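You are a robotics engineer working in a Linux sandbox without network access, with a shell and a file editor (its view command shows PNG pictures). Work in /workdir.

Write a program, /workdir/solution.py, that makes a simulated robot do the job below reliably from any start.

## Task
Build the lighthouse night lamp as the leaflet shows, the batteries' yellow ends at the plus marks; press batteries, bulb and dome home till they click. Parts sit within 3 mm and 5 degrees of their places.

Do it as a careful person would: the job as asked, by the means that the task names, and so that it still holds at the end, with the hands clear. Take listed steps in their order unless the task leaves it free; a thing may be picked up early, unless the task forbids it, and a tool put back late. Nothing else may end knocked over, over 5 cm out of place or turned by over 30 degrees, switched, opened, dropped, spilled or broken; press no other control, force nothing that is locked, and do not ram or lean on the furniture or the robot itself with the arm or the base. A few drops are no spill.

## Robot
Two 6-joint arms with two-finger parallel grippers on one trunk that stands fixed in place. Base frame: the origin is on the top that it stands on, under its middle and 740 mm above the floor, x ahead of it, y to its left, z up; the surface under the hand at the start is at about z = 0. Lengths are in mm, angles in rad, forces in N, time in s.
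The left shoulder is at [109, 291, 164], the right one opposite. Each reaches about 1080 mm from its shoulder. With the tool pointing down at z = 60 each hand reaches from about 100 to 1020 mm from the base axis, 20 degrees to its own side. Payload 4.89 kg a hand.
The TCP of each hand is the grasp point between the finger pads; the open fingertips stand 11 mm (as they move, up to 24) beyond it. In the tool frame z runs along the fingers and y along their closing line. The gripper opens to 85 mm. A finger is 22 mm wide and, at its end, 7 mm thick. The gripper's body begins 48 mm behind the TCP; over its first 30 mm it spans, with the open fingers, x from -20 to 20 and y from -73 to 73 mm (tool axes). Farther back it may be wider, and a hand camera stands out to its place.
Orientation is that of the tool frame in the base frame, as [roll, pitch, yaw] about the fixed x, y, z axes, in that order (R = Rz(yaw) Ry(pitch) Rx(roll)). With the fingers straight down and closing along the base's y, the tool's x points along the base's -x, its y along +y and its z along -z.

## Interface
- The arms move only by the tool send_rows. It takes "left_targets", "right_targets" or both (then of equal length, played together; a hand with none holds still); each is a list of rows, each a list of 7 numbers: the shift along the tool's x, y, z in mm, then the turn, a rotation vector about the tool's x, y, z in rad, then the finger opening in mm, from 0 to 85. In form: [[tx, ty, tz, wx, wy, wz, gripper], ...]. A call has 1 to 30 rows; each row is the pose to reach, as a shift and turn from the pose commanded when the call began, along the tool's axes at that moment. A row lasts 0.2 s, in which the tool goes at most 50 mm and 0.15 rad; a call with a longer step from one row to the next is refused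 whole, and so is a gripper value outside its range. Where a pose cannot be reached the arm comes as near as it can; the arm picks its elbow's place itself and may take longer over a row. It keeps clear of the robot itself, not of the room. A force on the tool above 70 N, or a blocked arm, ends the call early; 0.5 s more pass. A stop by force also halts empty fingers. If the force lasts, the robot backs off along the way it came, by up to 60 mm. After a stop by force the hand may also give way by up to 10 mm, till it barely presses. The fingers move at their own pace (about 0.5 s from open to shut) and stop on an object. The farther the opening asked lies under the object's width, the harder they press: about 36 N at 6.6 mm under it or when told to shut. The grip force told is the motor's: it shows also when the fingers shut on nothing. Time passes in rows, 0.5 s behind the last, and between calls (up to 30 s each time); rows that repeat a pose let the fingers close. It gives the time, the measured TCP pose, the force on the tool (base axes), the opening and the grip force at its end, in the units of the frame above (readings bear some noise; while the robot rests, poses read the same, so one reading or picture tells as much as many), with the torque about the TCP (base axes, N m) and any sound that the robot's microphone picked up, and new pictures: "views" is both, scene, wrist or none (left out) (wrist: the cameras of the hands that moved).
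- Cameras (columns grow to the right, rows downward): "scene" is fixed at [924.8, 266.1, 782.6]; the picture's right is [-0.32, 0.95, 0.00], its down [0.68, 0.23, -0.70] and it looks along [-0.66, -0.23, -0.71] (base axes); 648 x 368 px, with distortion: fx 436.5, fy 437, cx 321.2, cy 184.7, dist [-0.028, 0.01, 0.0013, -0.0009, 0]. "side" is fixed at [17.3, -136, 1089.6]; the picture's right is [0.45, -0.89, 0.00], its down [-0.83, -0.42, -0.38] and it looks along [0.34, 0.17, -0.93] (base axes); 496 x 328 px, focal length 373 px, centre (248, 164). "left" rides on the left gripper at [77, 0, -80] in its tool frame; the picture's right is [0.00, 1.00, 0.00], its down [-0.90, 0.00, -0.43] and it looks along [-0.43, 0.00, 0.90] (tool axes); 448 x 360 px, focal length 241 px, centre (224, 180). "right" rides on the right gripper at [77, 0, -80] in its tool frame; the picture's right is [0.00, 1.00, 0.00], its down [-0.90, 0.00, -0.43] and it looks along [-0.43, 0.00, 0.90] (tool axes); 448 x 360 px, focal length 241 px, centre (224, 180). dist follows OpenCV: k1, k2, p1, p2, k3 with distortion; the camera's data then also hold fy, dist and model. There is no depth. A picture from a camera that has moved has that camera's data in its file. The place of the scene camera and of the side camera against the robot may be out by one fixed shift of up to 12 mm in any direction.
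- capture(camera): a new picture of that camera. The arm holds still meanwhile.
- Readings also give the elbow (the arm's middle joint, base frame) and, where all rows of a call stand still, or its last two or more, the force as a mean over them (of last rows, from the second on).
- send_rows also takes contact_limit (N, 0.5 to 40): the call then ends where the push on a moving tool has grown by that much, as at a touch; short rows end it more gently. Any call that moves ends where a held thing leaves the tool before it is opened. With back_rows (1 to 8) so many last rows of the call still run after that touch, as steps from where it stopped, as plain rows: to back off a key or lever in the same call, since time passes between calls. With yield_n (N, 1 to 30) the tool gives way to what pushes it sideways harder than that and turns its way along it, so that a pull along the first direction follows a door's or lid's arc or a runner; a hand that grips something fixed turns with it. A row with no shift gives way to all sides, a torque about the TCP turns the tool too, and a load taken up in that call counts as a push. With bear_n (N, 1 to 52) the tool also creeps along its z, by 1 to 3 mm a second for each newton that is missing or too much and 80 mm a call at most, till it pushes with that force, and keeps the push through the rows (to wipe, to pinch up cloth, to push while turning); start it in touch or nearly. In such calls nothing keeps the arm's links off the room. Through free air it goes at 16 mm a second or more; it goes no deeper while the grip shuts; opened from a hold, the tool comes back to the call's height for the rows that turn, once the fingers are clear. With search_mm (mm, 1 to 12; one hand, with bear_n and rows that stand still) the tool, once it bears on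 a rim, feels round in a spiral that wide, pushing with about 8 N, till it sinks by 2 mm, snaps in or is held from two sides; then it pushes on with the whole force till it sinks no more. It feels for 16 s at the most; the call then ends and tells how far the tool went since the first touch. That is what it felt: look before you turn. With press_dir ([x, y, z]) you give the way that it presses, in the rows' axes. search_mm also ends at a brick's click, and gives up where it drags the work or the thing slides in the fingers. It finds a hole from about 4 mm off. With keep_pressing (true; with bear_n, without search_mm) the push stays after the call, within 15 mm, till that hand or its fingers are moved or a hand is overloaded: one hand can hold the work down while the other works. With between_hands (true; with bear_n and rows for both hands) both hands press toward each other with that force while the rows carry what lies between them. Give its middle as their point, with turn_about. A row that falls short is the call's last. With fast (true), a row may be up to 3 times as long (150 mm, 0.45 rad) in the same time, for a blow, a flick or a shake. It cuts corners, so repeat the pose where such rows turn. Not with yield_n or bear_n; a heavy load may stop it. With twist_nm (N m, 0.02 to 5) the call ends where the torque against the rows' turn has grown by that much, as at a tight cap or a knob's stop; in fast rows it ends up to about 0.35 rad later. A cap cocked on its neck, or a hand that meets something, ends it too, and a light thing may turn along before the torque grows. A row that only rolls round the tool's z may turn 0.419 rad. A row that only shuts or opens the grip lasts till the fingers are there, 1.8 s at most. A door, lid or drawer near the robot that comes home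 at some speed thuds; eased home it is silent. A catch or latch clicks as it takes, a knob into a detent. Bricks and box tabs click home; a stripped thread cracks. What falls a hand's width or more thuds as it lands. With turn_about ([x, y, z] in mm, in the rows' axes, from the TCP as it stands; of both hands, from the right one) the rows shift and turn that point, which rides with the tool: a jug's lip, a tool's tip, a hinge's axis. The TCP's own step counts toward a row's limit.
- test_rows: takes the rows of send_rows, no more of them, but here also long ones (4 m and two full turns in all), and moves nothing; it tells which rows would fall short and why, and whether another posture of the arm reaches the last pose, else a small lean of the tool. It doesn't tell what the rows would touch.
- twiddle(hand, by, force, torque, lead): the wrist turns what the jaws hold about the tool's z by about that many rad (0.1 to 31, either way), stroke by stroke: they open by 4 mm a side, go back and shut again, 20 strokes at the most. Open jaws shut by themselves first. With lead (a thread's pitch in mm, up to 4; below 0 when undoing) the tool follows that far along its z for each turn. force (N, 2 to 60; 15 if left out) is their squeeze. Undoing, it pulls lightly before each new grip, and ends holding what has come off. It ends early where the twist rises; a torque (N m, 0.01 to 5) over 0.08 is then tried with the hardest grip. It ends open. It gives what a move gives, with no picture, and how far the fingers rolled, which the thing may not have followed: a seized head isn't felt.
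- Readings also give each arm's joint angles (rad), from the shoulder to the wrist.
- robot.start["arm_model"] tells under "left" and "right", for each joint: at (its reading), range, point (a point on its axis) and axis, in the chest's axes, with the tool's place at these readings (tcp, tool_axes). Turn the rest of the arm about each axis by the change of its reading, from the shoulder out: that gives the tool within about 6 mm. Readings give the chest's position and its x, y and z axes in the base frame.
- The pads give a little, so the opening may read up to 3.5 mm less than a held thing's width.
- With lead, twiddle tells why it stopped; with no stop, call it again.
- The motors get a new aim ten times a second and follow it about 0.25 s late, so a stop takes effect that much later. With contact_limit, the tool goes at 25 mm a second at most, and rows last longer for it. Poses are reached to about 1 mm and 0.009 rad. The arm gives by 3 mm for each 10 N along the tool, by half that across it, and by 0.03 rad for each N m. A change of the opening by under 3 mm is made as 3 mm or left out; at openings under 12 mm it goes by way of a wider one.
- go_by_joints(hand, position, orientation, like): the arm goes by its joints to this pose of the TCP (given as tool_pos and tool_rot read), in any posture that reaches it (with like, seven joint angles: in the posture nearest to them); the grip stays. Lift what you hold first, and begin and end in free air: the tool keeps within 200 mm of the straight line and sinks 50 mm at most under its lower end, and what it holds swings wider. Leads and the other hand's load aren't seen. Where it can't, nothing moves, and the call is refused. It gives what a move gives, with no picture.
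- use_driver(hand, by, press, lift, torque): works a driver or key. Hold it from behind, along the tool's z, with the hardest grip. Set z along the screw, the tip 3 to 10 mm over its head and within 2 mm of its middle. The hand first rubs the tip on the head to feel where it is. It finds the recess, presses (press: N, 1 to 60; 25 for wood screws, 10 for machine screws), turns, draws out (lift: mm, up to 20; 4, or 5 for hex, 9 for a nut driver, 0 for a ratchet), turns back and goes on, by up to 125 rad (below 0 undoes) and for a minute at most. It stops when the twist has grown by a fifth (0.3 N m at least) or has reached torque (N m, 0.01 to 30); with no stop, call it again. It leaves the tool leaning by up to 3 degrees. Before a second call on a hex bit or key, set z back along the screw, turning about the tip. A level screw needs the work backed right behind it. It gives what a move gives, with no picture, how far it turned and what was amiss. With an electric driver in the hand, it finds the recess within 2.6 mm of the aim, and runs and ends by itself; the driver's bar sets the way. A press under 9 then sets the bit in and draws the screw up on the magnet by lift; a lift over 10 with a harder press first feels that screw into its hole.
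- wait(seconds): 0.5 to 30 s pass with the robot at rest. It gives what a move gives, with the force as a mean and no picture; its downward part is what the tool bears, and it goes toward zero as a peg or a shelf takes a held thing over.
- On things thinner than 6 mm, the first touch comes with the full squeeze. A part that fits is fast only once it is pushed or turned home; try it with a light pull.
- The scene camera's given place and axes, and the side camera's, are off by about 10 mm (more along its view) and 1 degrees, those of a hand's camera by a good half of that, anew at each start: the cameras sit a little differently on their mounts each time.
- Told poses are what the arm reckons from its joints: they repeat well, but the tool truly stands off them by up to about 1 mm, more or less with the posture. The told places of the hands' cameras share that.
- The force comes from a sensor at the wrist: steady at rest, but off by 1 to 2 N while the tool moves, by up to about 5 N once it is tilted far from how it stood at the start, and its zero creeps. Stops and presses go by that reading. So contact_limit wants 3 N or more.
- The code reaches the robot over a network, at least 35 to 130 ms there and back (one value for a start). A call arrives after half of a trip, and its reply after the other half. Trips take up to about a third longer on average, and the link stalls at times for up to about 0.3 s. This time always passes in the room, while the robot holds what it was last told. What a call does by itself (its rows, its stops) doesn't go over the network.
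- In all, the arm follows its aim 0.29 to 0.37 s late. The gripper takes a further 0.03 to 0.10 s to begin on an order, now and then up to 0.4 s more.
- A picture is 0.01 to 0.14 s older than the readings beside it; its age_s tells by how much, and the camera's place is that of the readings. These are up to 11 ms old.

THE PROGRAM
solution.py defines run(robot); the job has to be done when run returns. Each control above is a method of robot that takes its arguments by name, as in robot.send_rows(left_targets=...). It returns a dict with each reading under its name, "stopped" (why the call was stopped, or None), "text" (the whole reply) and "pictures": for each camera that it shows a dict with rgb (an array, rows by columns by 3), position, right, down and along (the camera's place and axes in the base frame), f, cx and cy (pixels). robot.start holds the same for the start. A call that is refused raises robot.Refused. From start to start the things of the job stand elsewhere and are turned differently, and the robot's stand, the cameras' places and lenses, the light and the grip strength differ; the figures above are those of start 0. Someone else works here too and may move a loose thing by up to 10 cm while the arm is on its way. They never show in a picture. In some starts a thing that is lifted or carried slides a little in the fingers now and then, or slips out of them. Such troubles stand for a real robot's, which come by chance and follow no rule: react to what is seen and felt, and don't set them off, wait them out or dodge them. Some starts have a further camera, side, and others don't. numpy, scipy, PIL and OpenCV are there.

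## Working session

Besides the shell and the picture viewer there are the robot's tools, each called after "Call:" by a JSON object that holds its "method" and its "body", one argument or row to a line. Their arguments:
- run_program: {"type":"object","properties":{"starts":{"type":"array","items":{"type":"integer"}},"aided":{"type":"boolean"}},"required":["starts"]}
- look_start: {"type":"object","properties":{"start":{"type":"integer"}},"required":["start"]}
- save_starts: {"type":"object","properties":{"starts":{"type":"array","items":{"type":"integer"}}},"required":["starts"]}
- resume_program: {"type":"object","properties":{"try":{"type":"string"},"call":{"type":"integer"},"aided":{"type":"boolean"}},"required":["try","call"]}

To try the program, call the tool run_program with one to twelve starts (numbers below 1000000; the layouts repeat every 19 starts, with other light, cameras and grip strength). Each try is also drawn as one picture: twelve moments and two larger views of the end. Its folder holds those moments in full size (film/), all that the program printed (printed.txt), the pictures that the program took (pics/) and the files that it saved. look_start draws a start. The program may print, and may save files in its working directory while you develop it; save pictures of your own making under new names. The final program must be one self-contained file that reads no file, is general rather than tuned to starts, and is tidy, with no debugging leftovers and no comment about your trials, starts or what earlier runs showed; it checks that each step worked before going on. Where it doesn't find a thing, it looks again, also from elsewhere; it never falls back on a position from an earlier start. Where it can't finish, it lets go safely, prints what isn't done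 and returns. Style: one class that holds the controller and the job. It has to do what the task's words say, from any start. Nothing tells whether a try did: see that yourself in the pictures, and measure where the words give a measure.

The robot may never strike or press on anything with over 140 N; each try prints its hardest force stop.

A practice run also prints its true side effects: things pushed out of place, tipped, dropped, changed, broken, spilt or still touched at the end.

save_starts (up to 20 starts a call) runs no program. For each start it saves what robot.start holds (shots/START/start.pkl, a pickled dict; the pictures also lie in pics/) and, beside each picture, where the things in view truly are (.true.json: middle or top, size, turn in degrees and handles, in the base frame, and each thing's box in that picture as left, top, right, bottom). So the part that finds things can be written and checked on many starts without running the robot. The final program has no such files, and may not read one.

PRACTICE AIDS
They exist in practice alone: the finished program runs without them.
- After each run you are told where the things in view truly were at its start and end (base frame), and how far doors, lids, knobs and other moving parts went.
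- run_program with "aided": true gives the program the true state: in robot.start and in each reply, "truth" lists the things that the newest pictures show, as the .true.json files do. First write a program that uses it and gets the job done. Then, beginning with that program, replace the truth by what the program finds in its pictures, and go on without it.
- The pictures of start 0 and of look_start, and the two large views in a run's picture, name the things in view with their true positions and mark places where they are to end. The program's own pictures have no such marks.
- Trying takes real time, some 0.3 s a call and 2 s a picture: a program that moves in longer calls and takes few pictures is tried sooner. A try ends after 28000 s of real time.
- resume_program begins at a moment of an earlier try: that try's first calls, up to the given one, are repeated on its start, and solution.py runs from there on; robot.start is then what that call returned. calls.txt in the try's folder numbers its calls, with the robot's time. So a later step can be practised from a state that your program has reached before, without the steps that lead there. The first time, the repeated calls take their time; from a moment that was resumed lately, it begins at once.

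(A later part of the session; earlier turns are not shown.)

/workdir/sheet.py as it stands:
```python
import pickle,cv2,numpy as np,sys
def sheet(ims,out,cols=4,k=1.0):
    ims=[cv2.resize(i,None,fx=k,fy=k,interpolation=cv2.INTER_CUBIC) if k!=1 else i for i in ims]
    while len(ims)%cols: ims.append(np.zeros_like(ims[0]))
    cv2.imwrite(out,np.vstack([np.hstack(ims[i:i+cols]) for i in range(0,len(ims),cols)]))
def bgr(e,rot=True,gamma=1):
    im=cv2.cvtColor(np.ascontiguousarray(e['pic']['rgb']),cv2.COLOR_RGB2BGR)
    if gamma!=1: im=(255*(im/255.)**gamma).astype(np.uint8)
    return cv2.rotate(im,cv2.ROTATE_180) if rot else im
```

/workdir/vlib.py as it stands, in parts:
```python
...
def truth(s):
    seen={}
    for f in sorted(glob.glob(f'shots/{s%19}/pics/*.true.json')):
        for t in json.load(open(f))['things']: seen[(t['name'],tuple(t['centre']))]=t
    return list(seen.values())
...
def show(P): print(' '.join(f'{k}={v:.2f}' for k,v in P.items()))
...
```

```bash
cd /workdir && cat src/60_motion.py explore.py mk0.py t/e3.py
```

```text
    # ------------------------------------------------------------------------ moving

    def tool(self, side):
        angles = Rotation.from_euler("xyz", self.reading[side + "_tool_rot"])
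        return pose(angles.as_matrix(), self.reading[side + "_tool_pos"])

    def joints(self, side):
        return np.delete(self.reading[side + "_joint angles"], 2)

    def width(self, side):
        return self.reading[side + "_gripper_width"]

    def rows(self, side, poses):
        """Poses of the base frame as rows; the turns run on past a half turn."""
        now, rows, last = self.tool(side), [], np.zeros(3)
        for goal in poses:
            spin = turn_between(now, goal)
            last = min(spin, spin - 2 * np.pi * unit(spin), key=lambda v: np.linalg.norm(v - last))
            rows.append([*carry(inverse(now), goal[:3, 3]).tolist(), *last.tolist(), self.opening[side]])
        return {side + "_targets": rows}

    def send(self, side, poses, opening=None, **options):
        """Plays poses as the rows of one call; gives the reason if it was stopped."""
        if opening is not None:
            self.opening[side] = float(np.clip(opening, 0, OPEN))
        self.reading = self.robot.send_rows(**self.rows(side, poses), **options)
        return self.reading["stopped"]

    def in_reach(self, side, poses):
        """Asks the robot whether it would follow these poses."""
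        try:
            answer = self.robot.test_rows(**self.rows(side, poses))["text"]
        except self.robot.Refused as e:
            print('REFUSED', e) #DEV
            return True
        if "fall short" in answer: print('SHORT', side, answer[:260], np.round(joints_for(side,poses[-1]),2).tolist()) #DEV
        return "fall short" not in answer

    def play(self, side, poses, stride=42.0, **options):
        """Follows a fine string of poses in rows as long as allowed; gives the reason if it was stopped."""
        rows, last = [], self.tool(side)
        for here, then in zip(poses, list(poses[1:]) + [None]):
            if then is None or np.linalg.norm(then[:3, 3] - last[:3, 3]) > stride \
                    or np.linalg.norm(turn_between(last, then)) > 0.13:
                rows.append(here)
                last = here
        for first in range(0, len(rows), 22):
            batch = rows[first:first + 22]
            stopped = self.send(side, batch, **options)
            if stopped:
                return stopped
            miss = inverse(self.tool(side)) @ batch[-1]
            if np.linalg.norm(miss[:3, 3]) > 7 or np.trace(miss[:3, :3]) < 1 + 2 * np.cos(0.02):
                return "fell short"
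        return None

    def line(self, side, goal, stride=25.0, **options):
        return self.play(side, glide(self.tool(side), goal, min(stride / 3, 4.0))[1:], stride, **options)

    def trim(self, side, goal):
        """Takes out what a move has left of its error."""
        for _ in range(3):
            now = self.tool(side)
            if np.linalg.norm(now[:3, 3] - goal[:3, 3]) < 0.45:
                break
            self.send(side, [pose(now[:3, :3], goal[:3, 3])])

    def set_fingers(self, side, opening):
        self.send(side, [self.tool(side)] * 2, opening)

    def body_balls(self, side):
        """The whole of one arm as balls in the base frame."""
        tools, arm = arm_at(side, self.joints(side))
        hand = self.hand(side)
        return np.vstack([np.column_stack([arm[0], ARM_RADII]), np.column_stack([carry(tools[0], hand[:, :3]), hand[:, 3]])])

    def scene(self, side, without=(), parked=True):
        """What one arm must keep clear of, with the other arm where it parks or where it is."""
        other = OTHER[side]
        if parked:
            tools, arm = arm_at(other, PARKED)
            hand = beads(carry(tools[0], (0, 0, -120)), tools[0][:3, 3], 3, 100)
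            balls = np.vstack([np.column_stack([arm[0], ARM_RADII]), hand])
        else:
            balls = self.body_balls(other)
        return Record(solids=self.obstacles(without), arm=balls)

    def route(self, side, goal, scene):
        """Postures that lead to the goal posture with room to spare, or None."""
        start, balls = self.joints(side), self.hand(side)
        room = np.minimum([14, 0], clearance(side, [start, goal], balls, scene).min(0) - 1.5)

        def passable(a, b):
            way = between(a, b)
            return all(np.all(clearance(side, way[k::4], balls, scene) >= room) for k in (2, 0, 1, 3) if len(way) > k)

        if passable(start, goal):
            return [start, goal]
        ends = arm_at(side, [start, goal])[0]
        for height in (130, 190, 260, 340, 430):
            for back in (0, 70):
                vias = []
                for end in ends:
                    place = (end @ shift(0, 0, -back))[:3, 3]
                    vias.append(joints_for(side, pose(end[:3, :3], (place[0], place[1], max(place[2], height)))))
                for chosen in (vias[:1], vias[1:], vias):
                    path = [start, *chosen, goal]
                    if all(q is not None for q in chosen) and all(passable(a, b) for a, b in zip(path, path[1:])):
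                        return path
        return grow_path(start, goal, passable)

    def travel(self, side, goal):
        """Takes an arm to a posture through free air; tells whether it got there."""
        if goal is not PARKED:
            self.park(OTHER[side])
        scene = self.scene(side, parked=False)
        path = self.route(side, goal, scene)
        if path is None:
            return False
        legs = [between(a, b, 0.005) for a, b in zip(path, path[1:]) if np.abs(a - b).max() > 0.004]
        if legs and clearance(side, np.vstack(legs)[::12], self.hand(side), scene)[:, 1].min() < 25:
            marks = np.vstack([leg[np.linspace(0, len(leg) - 1, 28 // len(legs) + 1).astype(int)[1:]] for leg in legs])
            if not self.in_reach(side, arm_at(side, marks)[0]):
                self.shorts.append((side, marks, self.joints(OTHER[side]))) #DEV
                return False
        for leg in legs:
            why = self.play(side, arm_at(side, leg)[0][1:]) #DEV
            if why: print('PLAY', why, self.reading['text'][-300:]); return False #DEV
        return np.abs(self.joints(side) - goal).max() < 0.04

    def park(self, side):
        if np.abs(self.joints(side) - PARKED).max() > 0.04 and not any(self.travel(side, PARKED) for _ in range(3)):
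            raise RuntimeError(f"the {side} arm cannot get out of the way")


    def effort(self, side, joints):
        """A measure of how long it takes to get to a posture."""
        way = np.abs(joints - self.joints(side)) * [1, 1, 1, 0.6, 0.6, 0.35]
        return way.max() + 0.8 * (np.abs(self.joints(OTHER[side]) - PARKED).max() > 0.04)

    def vantages(self, target, distance, elevation, sides=SIDES, azimuth=None, unlike=(), without=(), radius=20.0):
        """Postures from which a hand's camera has a free sight of a point, the best first."""
        found = []
        for side, far, tilt, around in itertools.product(sides, (1, 1.25, 1.6), (0, 12, -12, 25, -25), range(0, 360, 15)):
            if not 25 * DEG <= elevation + tilt * DEG <= 91 * DEG:
                continue
            camera = viewpoint(target, distance * far, around * DEG, elevation + tilt * DEG)
            joints = joints_for(side, camera @ inverse(self.lens[side]))
            if joints is not None:
                cost = 0.5 * self.effort(side, joints) + 3 * (far - 1) + abs(tilt) / 35
                cost += sum(4 * max(0.0, 0.8 - angle_between(camera[:3, 2], ray)) for ray in unlike)
                cost += 0 if azimuth is None else 2 * abs(wrap(around * DEG - azimuth))
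                found.append((cost, side, joints, camera[:3, 3]))
        scenes = {side: self.scene(side) for side in sides}
        screens = self.obstacles(without, lowest=target[2]) + COLUMN["left"] + COLUMN["right"]
        hand = hand_balls(OPEN)
        for _, side, joints, eye in sorted(found, key=lambda f: f[0]):
            if np.all(clearance(side, joints, hand, scenes[side]) >= [15, 2]):
                share = np.linspace(0.12, 0.95, 25)
                sight, spread = target + share[:, None] * (eye - target), radius * (1 - share)
                balls = np.vstack([MAST, np.column_stack([arm_at(side, joints)[1][0], ARM_RADII])])
                if np.all((cdist(sight, balls[:, :3]) - balls[:, 3]).min(1) > spread) \
                        and all(np.all(distance_to(solid, sight) > 0.6 * spread) for solid in screens):
                    yield side, joints

    def look_at(self, target, distance, elevation, **wishes):
        """Takes a picture of a point; None if no hand can get a sight of it."""
        for side, joints in itertools.islice(self.vantages(np.array(target, float), distance, elevation, **wishes), 4):
            if self.travel(side, joints):
                return self.picture(side)
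        return None
import pickle,time
class Ex:
    def __init__(self, robot):
        self.robot=robot; self.reading=robot.start; self.opening={s:OPEN for s in SIDES}; self.log=[]; self.things={}; self.lens={s:LENS for s in SIDES}; self.name=''; self.y0=None; self.leaf=None; self.shorts=[]
        self.note()
    def note(self):
        T=self.reading.get('truth',[])
        for t in T:
            n=t['name']; c=np.array(t['centre'])
            if 'island' in n: self.y0=c[1]
            elif 'leaflet' in n: self.leaf=c
            elif 'board' in n: pass
            else:
                ks=[k for k in self.things if k[0]==n]
                most=2 if ('batt' in n or 'tree' in n) else 1
                k=min(ks,key=lambda k:np.linalg.norm(self.things[k]['centre']-c)) if ks else None
                if k is None or (len(ks)<most and np.linalg.norm(self.things[k]['centre']-c)>15): k=(n,len(ks))
                self.things[k]=dict(t,centre=c)
    def hand(self,side): return hand_balls(self.width(side))
    def obstacles(self,without=(),lowest=-1):
        y=self.y0 if self.y0 is not None else 0
        out=[block((195,y-390,0),(475,y+390,9)),block((250,y-125,0),(420,y+125,43))]
        if lowest>0: out=[]
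        out+=placed(shift(495,y,0)@turn(Y*27*DEG),[block((0,-270,0),(150,270,300))])
        for k,t in self.things.items():
            c=t['centre']; s=t['size']
            if k not in without: out.append(drum(np.hypot(s[0],s[1])/2 if 'house' in k[0] else max(s)/2 if t['tilt'] else s[0]/2,0,t['foot_top_z'][1],c[0],c[1]))
        return out
    def picture(self,side):
        self.send(side,[self.tool(side)],views='wrist'); self.note()
        self.log.append(dict(name=self.name,cam=side,pic=self.reading['pictures'][side],read={k:v for k,v in self.reading.items() if k!='pictures'},things=dict(self.things)))
        return Record(ray=self.reading['pictures'][side]['along'],side=side)
#MOTION
import sys
s=open('src/10_geometry.py').read()+open('src/20_robot.py').read()+open('explore.py').read().replace('#MOTION',open('src/60_motion.py').read())+open(sys.argv[1]).read()
open('solution.py','w').write(s)

def run(robot):
    e=Ex(robot); t0=time.time()
    try:
        for s in SIDES:
            T=e.tool(s); T[2,3]=max(T[2,3],380); e.line(s,T,42)
        for s in ('left','right'):
            m=1 if s=='left' else -1
            e.name='first'; e.look_at((300,0,20),400,75*DEG,sides=[s],azimuth=np.pi if s=='left' else np.pi/2,without=list(e.things))
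            e.name='cal'
            for az,d,el in ((180,215,65),(90,235,60),(270,190,75)): 
                if not e.look_at((335,e.y0,25),d,el*DEG,sides=[s],azimuth=az*DEG): print('nocal',s,az)
            e.name='survey'
            for p in ((390,370),(170,170),(230,-380)):
                if not e.look_at((p[0],p[1]*m,10),330,78*DEG,sides=[s],radius=50,without=list(e.things)): print('nosurvey',s,p)
        for k in sorted(e.things,key=lambda k:e.things[k]['centre'][1]):
            e.name=k; rays=[]
            for el in (65,48):
                v=e.look_at(e.things[k]['centre'],150 if max(e.things[k]['size'])<60 else 175,el*DEG,unlike=rays,without=[k])
                if v: rays.append(np.array(v.ray))
                else: print('noview',k)
    finally:
        pickle.dump(e.log,open('log.pkl','wb')); pickle.dump(e.shorts,open('shorts.pkl','wb')); print(len(e.log),round(e.reading['clock']),round(time.time()-t0),round(time.process_time()))
```

```bash
cd /workdir && cat vlib.py fitbase.py fitparts.py mock.py
```

```text
import pickle,glob,json,numpy as np,cv2
from sheet import sheet
import types
S=types.ModuleType('S'); exec(''.join(open(f).read() for f in sorted(glob.glob('src/[1-4]*.py'))).replace('return Record(points=points[keep],','return Record(piece=piece[keep],points=points[keep],'),S.__dict__)
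from scipy.spatial.transform import Rotation as Rot
def toolof(r,s): return S.pose(Rot.from_euler('xyz',r[s+'_tool_rot']).as_matrix(),r[s+'_tool_pos'])
def mkview(e,lens=None,gain=np.ones(3)):
    p,r,s=e['pic'],e['read'],e['cam']; T=toolof(r,s); B=[S.MAST]
    for k in S.SIDES:
        q=np.delete(r[k+'_joint angles'],2); B.append(np.column_stack([S.arm_at(k,q)[1][0],S.ARM_RADII])[:(len(S.ARM_RADII) if k!=s else 35)])
        c=S.SHOULDER*S.MIRROR[k]; B.append(S.beads((c[0],c[1],10),(c[0],c[1],170),7,70))
    h=S.hand_balls(r[s+'_gripper_width']); h=h[h[:,0]<30]; h=h[h[:,2]>-110]
    B.append(np.column_stack([S.carry(T,h[:,:3]),h[:,3]+1.2]))
    return S.Record(image=cv2.GaussianBlur(p['rgb'].astype(np.float32),(0,0),.6)*np.float32(gain),raw=p['rgb'],tool=T,camera=T@(S.LENS if lens is None else lens),focal=p['f'],middle=np.array([p['cx']-.5,p['cy']-.5]),balls=np.vstack(B),side=s,name=e['name'])
def draw(shape,frame,v,others=(),size=400,margin=1.35,gamma=.8,label=None):
    c=S.carry(S.inverse(v.camera)@frame,shape.middle); m=S.project(v,c[None])[0]; r=min(shape.radius*v.focal/c[2]*margin,230); k=size/2/r
    A=np.array([[-k,0,size/2+k*m[0]],[0,-k,size/2+k*m[1]]])
    im=cv2.warpAffine(np.ascontiguousarray((255*(v.raw[...,::-1]/255.)**gamma).astype(np.uint8)),A,(size,size),flags=cv2.INTER_CUBIC)
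    e=S.outline(shape,frame,v,others)
    if e:
        S.match(e,2)
        for p,o,me in zip(e.places,e.offsets,e.merits):
            q=A@np.r_[p,1]; cv2.circle(im,(int(q[0]*16),int(q[1]*16)),20,(0,255,0) if me*np.exp(-.5*(o/.9)**2)>.5 else (255,0,255),-1,cv2.LINE_AA,4)
        cv2.putText(im,f'{S.support(e):.2f} {e.share:.2f} {label or ""}',(3,14),0,.5,(0,0,0),2); cv2.putText(im,f'{S.support(e):.2f} {e.share:.2f} {label or ""}',(3,14),0,.5,(255,255,255))
    return im
def truth(s):
    seen={}
    for f in sorted(glob.glob(f'shots/{s%19}/pics/*.true.json')):
        for t in json.load(open(f))['things']: seen[(t['name'],tuple(t['centre']))]=t
    return list(seen.values())
from scipy.optimize import least_squares
def refit(make,P,inst,reach=2.5,fixed=(),sig=3):
    """inst: list of (frame,views,others); one update of the shape parameters"""
    sh=make(P); E=[]
    for F,V,O in inst:
        for v in V:
            e=S.outline(sh,F,v,O)
            if e: S.match(e,reach); E.append((S.inverse(v.camera)@F,e))
    keys=[k for k in P if k not in fixed]; x0=np.array([P[k] for k in keys],float)
    def res(x):
        s=make({**P,**dict(zip(keys,x))}); out=[]
        for L,e in E:
            p=S.project(e.view,S.carry(L,s.points)); sg=np.where(sh.hollow[e.piece],-1,1)[:,None]; n=e.normals*sg
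            h=np.maximum.reduceat(n@p.T,[a for a,b in s.spans],axis=1)[np.arange(len(n)),e.piece]
            out.append(h-(n*e.goals).sum(1))
        return np.concatenate(out)
    w0=np.concatenate([e.merits*e.weights for _,e in E]); r=res(x0)
    J=np.column_stack([(res(x0+.1*d)-res(x0-.1*d))/.2 for d in np.eye(len(x0))]); dx=np.zeros(len(x0))
    for _ in range(8):
        w=w0/(1+((r+J@dx)/(.3*reach))**2)**2; H=J.T@(J*w[:,None])+np.eye(len(x0))*sig; dx=-np.linalg.solve(H,J.T@(w*r))
    return {**P,**dict(zip(keys,x0+dx))}
def show(P): print(' '.join(f'{k}={v:.2f}' for k,v in P.items()))
RUNS=sorted(glob.glob('runs/009_*')+glob.glob('runs/010_*'))
from vlib import *
OUT=[(-56,71),(74,70),(110,28),(112,-50),(91,-73),(-20,-75),(-80,-58),(-106,-20),(-101,47)]
P=dict(hx=40,hy=15,mx=37,my=37,ml=7,mw=2,mz=20.2,ph=6,sx=-64,sy=13,sr=24.5,sr2=23.5,sh=26,dr=4.5,sc=104,top=20,p1x=-21,p2x=91,py=-52,pr=2.7,pz=27,w0=25.5,w1=28,wy=23,wz=33.5,c0=14.5,c1=20.5,ci=7.5,co=10,cz=31,by=15,k0=30,k1=33.5,ky0=19.5,ky1=26.5,kz=27)
for i,(x,y) in enumerate(OUT): P[f'x{i}']=x; P[f'y{i}']=y
P=pickle.load(open('Pbase.pkl','rb'))
for i in range(9): P.setdefault(f'u{i}',P[f'x{i}']*1.068); P.setdefault(f'v{i}',P[f'y{i}']*1.068)
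P['sr']=24.5
def make(P):
    p=S.Record(**P); O=np.array([(P[f'x{i}'],P[f'y{i}']) for i in range(9)]); H=S.shift(p.hx,p.hy,0)
    L=[S.slab('blue',(-125,125),(-85,85),(0,p.ph)),S.piece('grey',[(x,y,p.top) for x,y in O]+[(P[f'u{i}'],P[f'v{i}'],p.ph) for i in range(9)]),S.piece('grey',[(x,y,p.top+z) for x,y in O for z in (0,.1)],clear=True),S.disc('grey',p.sr2,p.sh,(p.sx,p.sy)),S.lathe('grey',[(p.sr,p.top),(p.sr,p.sh-1.5)],(p.sx,p.sy)),S.disc('yellow',p.dr,p.sh,(p.sx,p.sy))]
    for y in (p.my,-p.my):
        L+=[S.slab('white',(x-p.ml,x+p.ml),(y-p.mw,y+p.mw),(p.mz-.2,p.mz),H) for x in(-p.mx,p.mx)]+[S.slab('white',(p.mx-p.mw,p.mx+p.mw),(y-p.ml,y+p.ml),(p.mz-.2,p.mz),H)]
    L+=[S.lathe('grey',[(p.pr,p.top),(p.pr,p.pz)],(x,p.py)) for x in (p.p1x,p.p2x)]+[S.disc('grey',p.pr,p.pz,(x,p.py)) for x in (p.p1x,p.p2x)]
    for s in (1,-1):
        L.append(S.slab('black',(s*p.w0,s*p.w1),(-p.wy,p.wy),(p.top,p.wz),H))
        for t in (1,-1):
            L.append(S.slab('black',(s*p.k0,s*p.k1),(t*p.ky0,t*p.ky1),(p.top,p.kz),H))
            for u in (1,-1): L.append(S.slab('black',(s*p.c0,s*p.c1),(t*p.by+u*p.ci,t*p.by+u*p.co),(p.top,p.cz),H))
    return S.shape_of(L)
sets=[]
for d in RUNS:
    L=pickle.load(open(d+'/log.pkl','rb')); s=int(d.split('start')[1]); y0=[t for t in truth(s) if 'island' in t['name']][0]['centre'][1]
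    for side in S.SIDES: sets.append(S.Record(d=d,side=side,V=[mkview(e) for e in L if e['cam']==side and e['name'] in('cal','first','survey')],F0=S.shift(335,y0,9)@S.turn(-S.Z*np.pi/2)))
for it,reach in enumerate((3,2,2,1.5)):
    sh=make(P)
    for t in sets: t.F,t.lens=S.mount_camera(sh,t.F0,t.V,S.LENS,[],[20,20,.1])
    P=refit(make,P,[(t.F,t.V[1:4],[]) for t in sets],reach,fixed=('top',)); 
show(P)
for t in sets[:12]:
    d=S.inverse(S.LENS)@t.lens; print(t.d[5:],t.side,np.round((t.F-t.F0)[:2,3],2),round(np.degrees(S.yaw_of(t.F))+90,2),np.round(d[:3,3],1),np.round(S.turn_between(np.eye(4),d),3),[round(float(S.judge(sh,t.F,[v],[]).score),2) for v in t.V])
pickle.dump(P,open('Pbase.pkl','wb'))
sheet([draw(make(P),t.F,v,size=640,margin=.85) for t in (sets[0],sets[7]) for v in t.V[1:4]],'v/a.png',3)
cal={}
for t in sets:
    g=np.median(np.vstack([S.pixels_at(v.image,S.project(v,S.carry(S.inverse(v.camera)@t.F,[(x,y,20) for x in range(-30,0,5) for y in range(-40,60,8)]))[None])[0] for v in t.V[:4]]),0)
    cal[t.d,t.side]=dict(lens=t.lens,F=t.F,gain=g.mean()/g)
# for c in cal.values()],2).tolist())
pickle.dump(cal,open('cal.pkl','wb'))
from vlib import *
import sys
cal=pickle.load(open('cal.pkl','rb'))
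def ring(c):
    def make(P):
        p=S.Record(**P); L=[S.lathe(c,[(p.r0,0),(p.r1,p.h)]),S.disc(c,p.r1,p.h),S.lathe(c,[(p.s0,p.h),(p.s0,p.H-p.ch),(p.s1,p.H)]),S.disc(c,p.s1,p.H),S.disc('yellow',p.dr,p.H+.1)]
        if c=='white': L+=[S.slab('black',(-p.ww,p.ww),(p.wr-1,p.wr),(p.w0,p.w1),S.turn(S.Z*k*np.pi/2)) for k in range(4)]
        return S.shape_of(L)
    return make
def house(P):
    p=S.Record(**P)
    L=[S.slab('white',(-p.a,p.a),(-p.b,p.b),(0,p.h)),S.slab('white',(-p.a+p.t,p.a-p.t),(-p.b+p.t,p.b-p.t),(p.h,p.h+.1),clear=True,hollow=True),S.slab('blue',(-p.dw,p.dw),(-p.b-.4,-p.b),(p.d0,p.d1))]
    L+=[S.slab('black',(x-p.ww,x+p.ww),(-p.b-.4,-p.b),(p.w0,p.w1)) for x in (-p.wx,p.wx)]+[S.slab('black',(s*p.a,s*(p.a+.4)),(-p.ww,p.ww),(p.w0,p.w1)) for s in (1,-1)]
    return S.shape_of(L)
def roof(P):
    p=S.Record(**P)
    return S.shape_of([S.piece('red',[(x,y,z) for x in(-p.a,p.a) for y,z in((-p.b,p.e),(p.b,p.e),(-p.b,p.e+p.t),(p.b,p.e+p.t),(0,p.r))]),S.slab('grey',(-p.ca,p.ca),(-p.cb,p.cb),(15,p.h)),S.slab('black',(-p.k,p.k),(-p.k,p.k),(p.h,p.h+.3))])
def gallery(P):
    p=S.Record(**P)
    return S.shape_of([S.lathe('black',[(p.s0,0),(p.s1,p.d0)]),S.lathe('black',[(p.R,p.d0),(p.R,p.d1)]),S.lathe('black',[(p.Rr,p.r0),(p.Rr,p.h)],clear=True),S.disc('black',p.Ri,p.hi,clear=True,hollow=True),S.lathe('black',[(p.b0,p.d1),(p.b0,p.bh-1)]),S.disc('black',p.b1,p.bh),S.disc('black',p.so,p.bh+.1)])
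def tube(P):
    p=S.Record(**P)
    return S.shape_of([S.lathe('glass',[(p.R,0),(p.R,p.h)],clear=True),S.disc('glass',p.R,p.h,clear=True,faint=True)]+[S.disc('glass',p.r,z,clear=True,hollow=True,faint=True) for z in (0,p.h)])
def dome(P):
    p=S.Record(**P)
    return S.shape_of([S.lathe('red',[(p.pr,0),(p.pr,p.z0)]),S.lathe('red',[(p.r0,p.z0),(p.r1,9),(p.r2,13),(p.r3,17),(p.r4,21),(p.r5,p.z5)]),S.lathe('red',[(p.f,22),(p.f,p.h)])])
def tree(P):
    p=S.Record(**P)
    return S.shape_of([S.lathe('brown',[(p.t,0),(p.t,p.z0)]),S.lathe('green',[(p.r0,p.z0),(p.r1,15),(p.r2,21),(p.r3,28),(p.r4,36),(p.r5,44),(p.r6,50),(p.r7,p.h)])])
def battery(P):
    p=S.Record(**P)
    return S.shape_of([S.lathe('blue',[(p.r,p.z0),(p.r,p.z1)]),S.lathe('yellow',[(p.r2,p.z1),(p.r2,p.z2)])])
def bulb(P):
    p=S.Record(**P)
    return S.shape_of([S.lathe('grey',[(p.b0,0),(p.b1,1.2),(p.b1,p.z0)]),S.lathe('yellow',[(p.r0,p.z0),(p.r1,18),(p.r2,21),(p.r3,23),(p.r4,p.h)])])
def R(r,w=False): return dict(r0=r,r1=r-2,h=30,s0=r-6,s1=r-7,H=36,ch=1.2,dr=4.6,**(dict(ww=3,wr=r-.7,w0=11,w1=20) if w else {}))
K={'widest tower ring':(ring('red'),R(29),18,('ch','H')),'second widest tower ring':(ring('white'),R(27,1),18,('ch','H')),'second narrowest tower ring':(ring('red'),R(25),18,('ch','H')),'narrowest tower ring':(ring('white'),R(23,1),18,('ch','H')),
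'keeper house':(house,dict(a=37,b=30,h=40,t=3,dw=6,d0=1,d1=24,ww=5.5,wx=21,w0=15,w1=27),20,()),
'house roof':(roof,dict(a=40,b=32.5,e=5,t=1,r=26,ca=7,cb=7,h=46,k=4.5),23,()),
'lantern gallery':(gallery,dict(s0=21,s1=21,d0=7,d1=10,R=28,Rr=28,r0=19,h=21,Ri=25.5,hi=20,b0=12.5,b1=11.5,bh=16,so=4.8),10.5,()),
'lantern tube':(tube,dict(R=16.5,r=13,h=32),16,()),
'lantern dome':(dome,dict(pr=12.5,z0=5,r0=19.5,r1=19,r2=17.7,r3=15,r4=11,r5=4,z5=24.5,f=2,h=32),16,()),
'poplar tree':(tree,dict(t=6,z0=10,r0=8,r1=11,r2=12,r3=11.6,r4=10,r5=7,r6=4.5,r7=1,h=56),28,()),
'lamp battery':(battery,dict(r=7,r2=7,z0=0,z1=34,z2=49),25,()),
'lantern bulb':(bulb,dict(b0=3.5,b1=4.5,z0=6,r0=7,r1=7,r2=6,r3=4.7,r4=2.5,h=25),12.5,())}
if __name__=='__main__':
  LOG={d:pickle.load(open(d+'/log.pkl','rb')) for d in RUNS}; ims=[]
  try: PP=pickle.load(open('Pparts.pkl','rb'))
  except: PP={}
  for n,(make,P,mid,fx) in K.items():
    if len(sys.argv)>1 and not any(a in n for a in sys.argv[1:]): continue
    inst=[]; sh=make(P)
    for d,L in LOG.items():
        for k in {e['name'] for e in L if isinstance(e['name'],tuple) and e['name'][0]==n}:
            es=[e for e in L if e['name']==k]; t=es[-1]['things'][k]
            if len(es)<2 or np.any(es[0]['things'][k]['centre']!=t['centre']): continue
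            V=[mkview(e,cal[d,e['cam']]['lens'],cal[d,e['cam']]['gain']) for e in es]; c=t['centre']; tl=np.radians(t['tilt']); Y=S.turn(S.Z*np.radians(t['yaw'])); M=S.shift(0,0,-mid)
            if 'batt' in n:
                if abs(c[2]-7)>.1: continue
                G=[S.shift(*c)@Y@S.turn(S.Y*s*np.pi/2)@M for s in (1,-1)]; sl=[2,2,.01,1e-4,1e-4,.1]
            elif tl==0: G=[S.shift(c[0],c[1],t['foot_top_z'][0])@Y]; sl=[2,2,.01,1e-4,1e-4,.03]
            else:
                G=[S.shift(*c)@S.turn(S.heading(a)*tl)@Y@M for a in np.arange(0,6.28,.4)]; sl=[2,2,1,.1,.1,.2]
                if 'bulb' in n and t['tilt']==90: sl=[2,2,.01,1e-4,1e-4,.3]; G=[S.shift(0,0,(7 if c[2]<10 else 16)-c[2])@g for g in G]
            r=max((S.fit(sh,g,V,[],sl) for g in G),key=lambda r:r.score); inst.append(S.Record(F=r.frame,V=V,sl=sl,t=t,d=d,score=r.score))
    for reach in (4,3,2,2,1.5):
        P=refit(make,P,[(i.F,i.V,[]) for i in inst],reach,fx,1); sh=make(P)
        for i in inst: r=S.fit(sh,i.F,i.V,[],i.sl,(3,2)); i.F,i.score=r.frame,r.score
    print(n,len(inst)); show(P); PP[n]=P
    print('  ',' '.join(f"{i.score:.2f}/{np.linalg.norm(S.carry(i.F,(0,0,mid))-i.t['centre']):.1f}"+(f"/T{i.t['tilt']}:{np.degrees(np.arccos(i.F[2,2])):.0f}" if i.t['tilt'] else '') for i in inst))
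    o=sorted(inst,key=lambda i:i.score); ims+=[draw(sh,i.F,v,size=320,margin=1.1) for i in (o[0],o[len(o)//2],o[-1]) for v in i.V]
  pickle.dump(PP,open('Pparts.pkl','wb')); sheet(ims,'v/a.png',6)
import numpy as np,pickle
from scipy.spatial.transform import Rotation
class Refused(Exception): pass
class Mock:
    Refused=Refused
    def __init__(self,S,reading):
        self.S=S; self.start=dict(reading); self.r=dict(reading); self.calls=0; self.rows=0
    def send_rows(self,left_targets=None,right_targets=None,**k):
        S=self.S; r=dict(self.r); self.calls+=1
        for side,rows in (('left',left_targets),('right',right_targets)):
            if rows is None: continue
            T=S.pose(Rotation.from_euler('xyz',r[side+'_tool_rot']).as_matrix(),r[side+'_tool_pos'])
            last=np.zeros(6)
            for row in rows:
                d=np.array(row[:6])-last; last=np.array(row[:6])
                assert np.linalg.norm(d[:3])<=50 and (Rotation.from_rotvec(last[3:]-d[3:]).inv()*Rotation.from_rotvec(last[3:])).magnitude()<=.15,(d,)
            assert len(rows)<=30
            self.rows+=len(rows); r['clock']+=.2*len(rows)+.5
            N=T@S.shift(*row[:3])@S.turn(row[3:6]); q=S.joints_for(side,N)
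            if q is None: print('mock: no IK',np.round(N[:3,3])); continue
            r[side+'_tool_pos']=N[:3,3].tolist(); r[side+'_tool_rot']=Rotation.from_matrix(N[:3,:3]).as_euler('xyz').tolist()
            r[side+'_joint angles']=np.insert(q,2,0).tolist(); r[side+'_gripper_width']=row[6]
        r['stopped']=None; self.r=r; return r
```

View /workdir/start0/pics/000_scene.png

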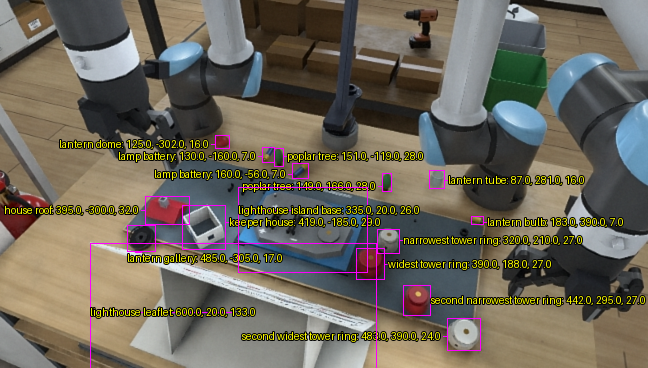

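```bash
cd /workdir && python3 -c "
import pickle
from vlib import *
for n,P in pickle.load(open('Pparts.pkl','rb')).items(): print(n); show(P)
show(pickle.load(open('Pbase.pkl','rb')))
for t in truth(0): print(t)
"; cat sheet.py; ls v | head -50; ls runs
```

```text
widest tower ring
r0=28.92 r1=26.99 h=29.61 s0=22.76 s1=21.25 H=36.00 ch=1.20 dr=5.10
second widest tower ring
r0=27.16 r1=25.06 h=29.82 s0=20.84 s1=19.41 H=36.00 ch=1.20 dr=4.73 ww=2.28 wr=26.18 w0=12.16 w1=19.94
second narrowest tower ring
r0=24.98 r1=22.91 h=29.65 s0=18.77 s1=17.17 H=36.00 ch=1.20 dr=5.06
narrowest tower ring
r0=23.13 r1=21.14 h=29.77 s0=16.82 s1=15.47 H=36.00 ch=1.20 dr=4.68 ww=2.15 wr=22.40 w0=12.70 w1=20.06
keeper house
a=37.07 b=30.06 h=39.80 t=3.44 dw=6.14 d0=0.14 d1=25.34 ww=6.64 wx=20.92 w0=15.99 w1=27.23
house roof
a=40.04 b=32.59 e=6.56 t=0.79 r=27.06 ca=7.96 cb=6.93 h=45.74 k=3.81
lantern gallery
s0=20.81 s1=21.00 d0=8.53 d1=12.05 R=27.56 Rr=27.88 r0=20.48 h=20.56 Ri=24.92 hi=19.53 b0=13.26 b1=13.27 bh=16.56 so=4.57
lantern tube
R=16.55 r=13.37 h=31.69
lantern dome
pr=12.65 z0=4.49 r0=19.15 r1=19.53 r2=18.99 r3=16.98 r4=12.33 r5=4.00 z5=24.49 f=1.67 h=31.05
poplar tree
t=6.65 z0=11.15 r0=8.60 r1=10.74 r2=11.01 r3=11.71 r4=11.07 r5=9.17 r6=5.09 r7=2.62 h=55.05
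lamp battery
r=6.73 r2=7.12 z0=1.39 z1=33.77 z2=49.30
lantern bulb
b0=3.60 b1=4.02 z0=5.18 r0=7.00 r1=7.15 r2=6.36 r3=5.25 r4=2.91 h=24.80
hx=40.03 hy=16.04 mx=36.91 my=36.97 ml=6.72 mw=2.12 mz=20.12 ph=6.38 sx=-64.00 sy=13.99 sr=24.11 sr2=23.48 sh=25.67 dr=4.59 sc=106.79 top=20.00 p1x=-21.70 p2x=90.73 py=-52.46 pr=2.56 pz=27.65 w0=25.78 w1=28.89 wy=22.70 wz=32.78 c0=15.36 c1=20.80 ci=7.96 co=10.22 cz=30.83 by=15.47 k0=29.78 k1=33.33 ky0=19.17 ky1=26.26 kz=25.35 x0=-54.27 y0=71.88 x1=74.86 y1=69.14 x2=108.56 y2=28.92 x3=111.89 y3=-47.82 x4=87.91 y4=-71.08 x5=-17.98 y5=-73.67 x6=-78.94 y6=-56.26 x7=-106.07 y7=-18.43 x8=-100.27 y8=48.23 u0=-58.54 v0=76.34 u1=79.87 v1=74.55 u2=116.82 v2=30.35 u3=119.09 v3=-51.46 u4=94.17 v4=-76.42 u5=-19.34 v5=-77.47 u6=-85.45 v6=-60.95 u7=-111.60 v7=-19.69 u8=-108.02 v8=51.65
{'name': 'keeper house', 'centre': [419.0, -185.0, 29.0], 'size': [74.0, 60.0, 40.0], 'yaw': 54.0, 'tilt': 0, 'foot_top_z': [9.0, 49.0], 'box': [306, 173, 338, 207]}
{'name': 'house roof', 'centre': [395.0, -300.0, 32.0], 'size': [80.0, 65.0, 46.0], 'yaw': -90.0, 'tilt': 0, 'foot_top_z': [9.0, 55.0], 'box': [337, 199, 370, 230]}
{'name': 'widest tower ring', 'centre': [390.0, 188.0, 27.0], 'size': [58.0, 58.0, 36.0], 'yaw': 89.0, 'tilt': 0, 'foot_top_z': [9.0, 45.0], 'box': [199, 138, 218, 158]}
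{'name': 'second widest tower ring', 'centre': [483.0, 390.0, 24.0], 'size': [54.0, 54.0, 36.0], 'yaw': 159.0, 'tilt': 15, 'foot_top_z': [-3.0, 51.0], 'box': [160, 92, 177, 110]}
{'name': 'second narrowest tower ring', 'centre': [442.0, 295.0, 27.0], 'size': [50.0, 50.0, 36.0], 'yaw': 36.0, 'tilt': 0, 'foot_top_z': [9.0, 45.0], 'box': [179, 113, 195, 130]}
{'name': 'narrowest tower ring', 'centre': [320.0, 210.0, 27.0], 'size': [46.0, 46.0, 36.0], 'yaw': -90.0, 'tilt': 0, 'foot_top_z': [9.0, 45.0], 'box': [183, 155, 199, 172]}
{'name': 'lantern gallery', 'centre': [485.0, -305.0, 17.0], 'size': [56.0, 56.0, 21.0], 'yaw': 107.0, 'tilt': 19, 'foot_top_z': [-5.0, 38.0], 'box': [357, 180, 376, 197]}
{'name': 'lantern tube', 'centre': [87.0, 281.0, 16.0], 'size': [33.0, 33.0, 32.0], 'yaw': -94.0, 'tilt': 0, 'foot_top_z': [0.0, 32.0]}
{'name': 'poplar tree', 'centre': [151.0, -119.0, 28.0], 'size': [24.0, 24.0, 56.0], 'yaw': 50.0, 'tilt': 0, 'foot_top_z': [0.0, 56.0], 'box': [259, 258, 268, 267]}
{'name': 'poplar tree', 'centre': [149.0, 166.0, 28.0], 'size': [24.0, 24.0, 56.0], 'yaw': -81.0, 'tilt': 0, 'foot_top_z': [0.0, 56.0], 'box': [170, 213, 180, 223]}
{'name': 'lamp battery', 'centre': [160.0, -56.0, 7.0], 'size': [50.0, 14.0, 14.0], 'yaw': 162.0, 'tilt': 0, 'foot_top_z': [0.0, 14.0], 'box': [237, 242, 252, 258]}
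{'name': 'lamp battery', 'centre': [130.0, -160.0, 7.0], 'size': [50.0, 14.0, 14.0], 'yaw': 2.0, 'tilt': 0, 'foot_top_z': [0.0, 14.0], 'box': [267, 268, 278, 286]}
{'name': 'lantern bulb', 'centre': [183.0, 390.0, 7.0], 'size': [14.0, 14.0, 25.0], 'yaw': -90.0, 'tilt': 90, 'foot_top_z': [0.0, 14.0]}
{'name': 'lantern dome', 'centre': [125.0, -302.0, 16.0], 'size': [39.0, 39.0, 32.0], 'yaw': 68.0, 'tilt': 0, 'foot_top_z': [0.0, 32.0]}
{'name': 'lighthouse leaflet', 'centre': [600.0, 20.0, 133.0], 'size': [420.0, 193.0, 265.0], 'yaw': -90.0, 'tilt': 0, 'foot_top_z': [0.0, 265.0], 'box': [214, 29, 367, 169]}
{'name': 'lighthouse island base', 'centre': [335.0, 20.0, 26.0], 'size': [250.0, 170.0, 34.0], 'yaw': -90.0, 'tilt': 0, 'foot_top_z': [9.0, 43.0], 'box': [199, 147, 297, 229]}
import pickle,cv2,numpy as np,sys
def sheet(ims,out,cols=4,k=1.0):
    ims=[cv2.resize(i,None,fx=k,fy=k,interpolation=cv2.INTER_CUBIC) if k!=1 else i for i in ims]
    while len(ims)%cols: ims.append(np.zeros_like(ims[0]))
    cv2.imwrite(out,np.vstack([np.hstack(ims[i:i+cols]) for i in range(0,len(ims),cols)]))
def bgr(e,rot=True,gamma=1):
    im=cv2.cvtColor(np.ascontiguousarray(e['pic']['rgb']),cv2.COLOR_RGB2BGR)
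    if gamma!=1: im=(255*(im/255.)**gamma).astype(np.uint8)
    return cv2.rotate(im,cv2.ROTATE_180) if rot else im
a.png
b.png
leaf0.png
leaf1.png
leaf2.png
leaf3.png
leaf4.png
m1.png
m2.png
s0_scene.png
s0_side.png
s5_scene.png
s5_side.png
002_start5
003_start0
004_start0
005_start0
006_start1
007_start1
008_start1
009_start11
009_start2
010_start1
010_start10
010_start12
010_start16
010_start18
010_start3
010_start4
010_start5
010_start6
010_start7
011_start0
011_start14
```

View /workdir/v/leaf1.png

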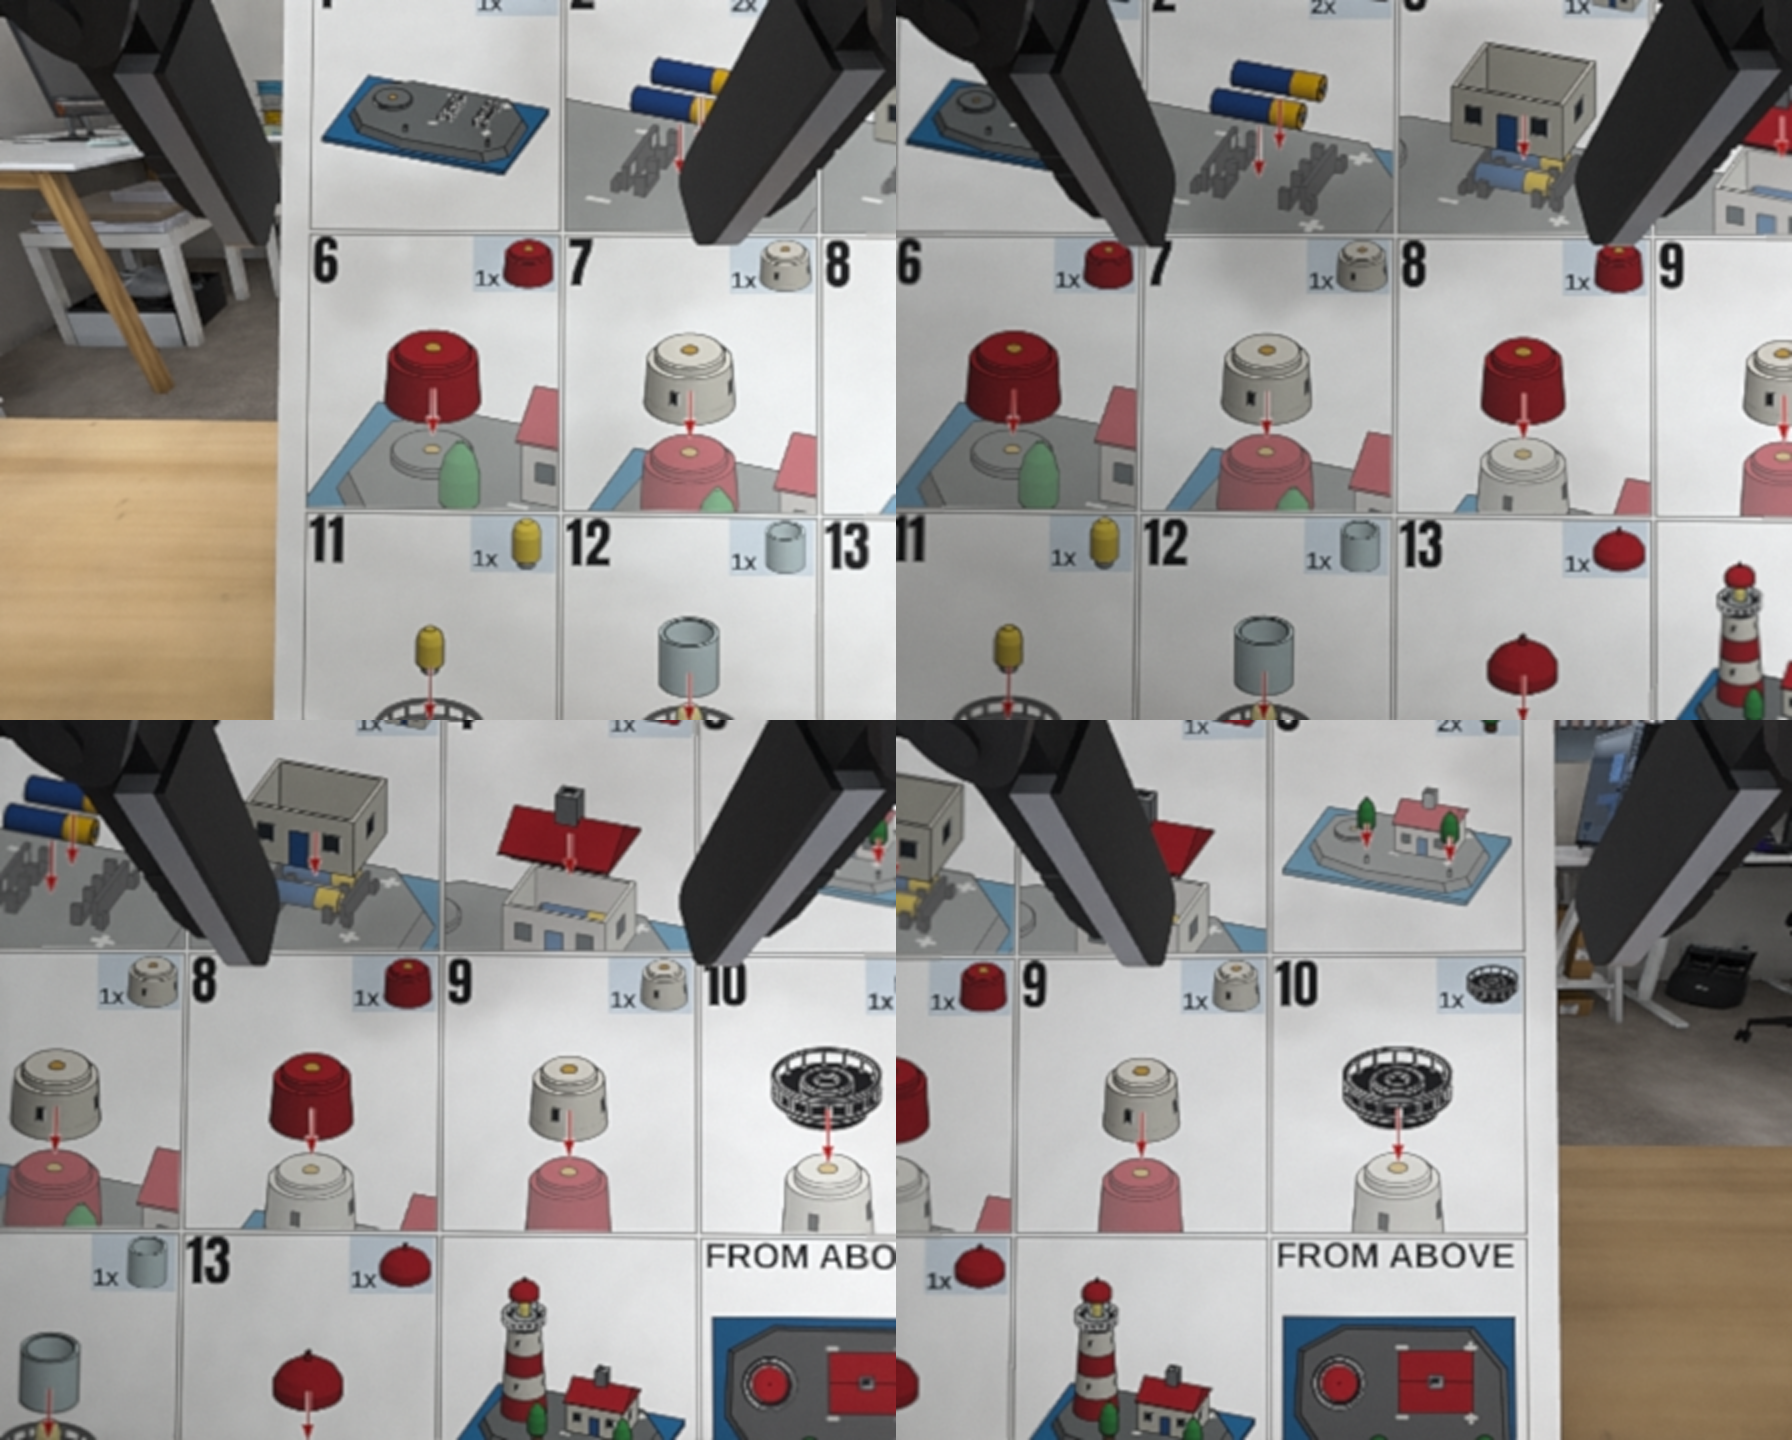

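```bash
cd /workdir && python3 -c "
from vlib import *
for s in range(19):
    T=truth(s); y0=[t for t in T if 'island' in t['name']][0]['centre'][1]
    sh=lambda n:{'keeper house':'house','house roof':'roof','widest tower ring':'R1','second widest tower ring':'R2','second narrowest tower ring':'R3','narrowest tower ring':'R4'}.get(n,n.split()[-1])
    print(s,'y0',y0,' '.join(f\"{sh(t['name'])}({t['centre'][0]:.0f},{t['centre'][1]:.0f},{t['centre'][2]:.0f}\"+(f\" T{t['tilt']}\" if t['tilt'] else '')+(f\" y{t['yaw']:.0f}\" if any(k in t['name'] for k in ('house','batt')) else '')+')' for t in T if 'island' not in t['name'] and 'leaf' not in t['name'] and 'board' not in t['name']))
"
```

```text
0 y0 20.0 house(419,-185,29 y54) roof(395,-300,32 y-90) R1(390,188,27) R2(483,390,24 T15) R3(442,295,27) R4(320,210,27) gallery(485,-305,17 T19) tube(87,281,16) tree(151,-119,28) tree(149,166,28) battery(160,-56,7 y162) battery(130,-160,7 y2) bulb(183,390,7 T90) dome(125,-302,16)
1 y0 20.0 house(431,-190,29 y44) roof(400,-364,32 y-95) R1(415,215,27) R2(422,393,27) R3(487,294,24 T16) R4(320,210,27) gallery(295,-365,20) tube(235,310,25) tree(167,247,12 T90) tree(138,131,28) battery(156,-103,7 y-43) battery(151,-157,7 y-21) bulb(230,405,16 T90) dome(181,-358,20 T28)
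2 y0 -80.0 house(395,-280,29 y-90) roof(395,-400,32 y-90) R1(415,115,27) R2(291,309,27) R3(437,219,27) R4(320,110,27) gallery(486,-430,17 T18) tube(114,269,16) tree(131,138,28) tree(161,-80,28) battery(166,-213,7 y-173) battery(142,-294,7 T31 y-88) bulb(205,330,7 T90) dome(197,-465,25)
3 y0 -30.0 house(395,-230,29 y-90) roof(417,-374,32 y-67) R1(455,174,27) R2(432,349,27) R3(415,260,27) R4(320,160,27) gallery(305,-355,20) tube(235,260,25) tree(132,194,28) tree(208,-36,37) battery(174,-286,12 T12 y-7) battery(169,-227,7 y-160) bulb(158,317,7 T90) dome(196,-435,20 T25)
4 y0 -80.0 house(423,-274,29 y133) roof(395,-400,32 y-90) R1(440,91,27) R2(346,324,24 T14) R3(439,300,27) R4(320,110,27) gallery(485,-385,17 T19) tube(121,187,16) tree(203,-85,37) tree(163,79,28) battery(205,-334,16 y-4) battery(161,-246,7 y-122) bulb(201,322,7 T90) dome(198,-466,25)
5 y0 20.0 house(452,-170,29 y80) roof(471,-337,32 y101) R1(398,192,27) R2(320,305,27) R3(473,346,27) R4(320,210,27) gallery(319,-380,17 T19) tube(204,424,21 T20) tree(186,258,28) tree(277,418,28) battery(230,-175,20 y-90) battery(172,-120,7 y84) dome(153,-255,16)
6 y0 -80.0 house(408,-260,29 y-179) roof(487,-356,30 T11 y-151) R1(415,115,27) R2(374,186,27) R3(474,203,27) R4(320,110,27) gallery(305,-405,20) tube(90,282,16) tree(109,-194,28) tree(102,54,28) battery(197,-86,16 y-7) battery(152,-304,7 y167) bulb(219,319,11 T127) dome(181,-462,20 T28)
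7 y0 -80.0 house(438,-277,29 y87) roof(399,-441,32 y-156) R1(414,139,27) R2(320,205,27) R3(434,296,27) R4(320,110,27) gallery(305,-405,20) tube(83,280,16) tree(142,-196,28) tree(146,-81,28) battery(230,-275,20 y-90) battery(177,-294,7 y-96) bulb(180,217,7 T90) dome(211,-484,20 T29)
8 y0 -80.0 house(393,-265,29 y-62) roof(443,-401,32 y159) R1(453,113,27) R2(320,205,27) R3(433,270,27) R4(320,110,27) gallery(315,-461,20) tube(74,207,16) tree(123,97,28) tree(161,-37,28) battery(157,-104,7 y129) battery(155,-269,7 y174) bulb(162,242,7 T90) dome(210,-457,25)Traceback (most recent call last):
  File "<string>", line 4, in <module>
    T=truth(s); y0=[t for t in T if 'island' in t['name']][0]['centre'][1]
                   ~~~~~~~~~~~~~~~~~~~~~~~~~~~~~~~~~~~~~~~^^^
IndexError: list index out of range
```

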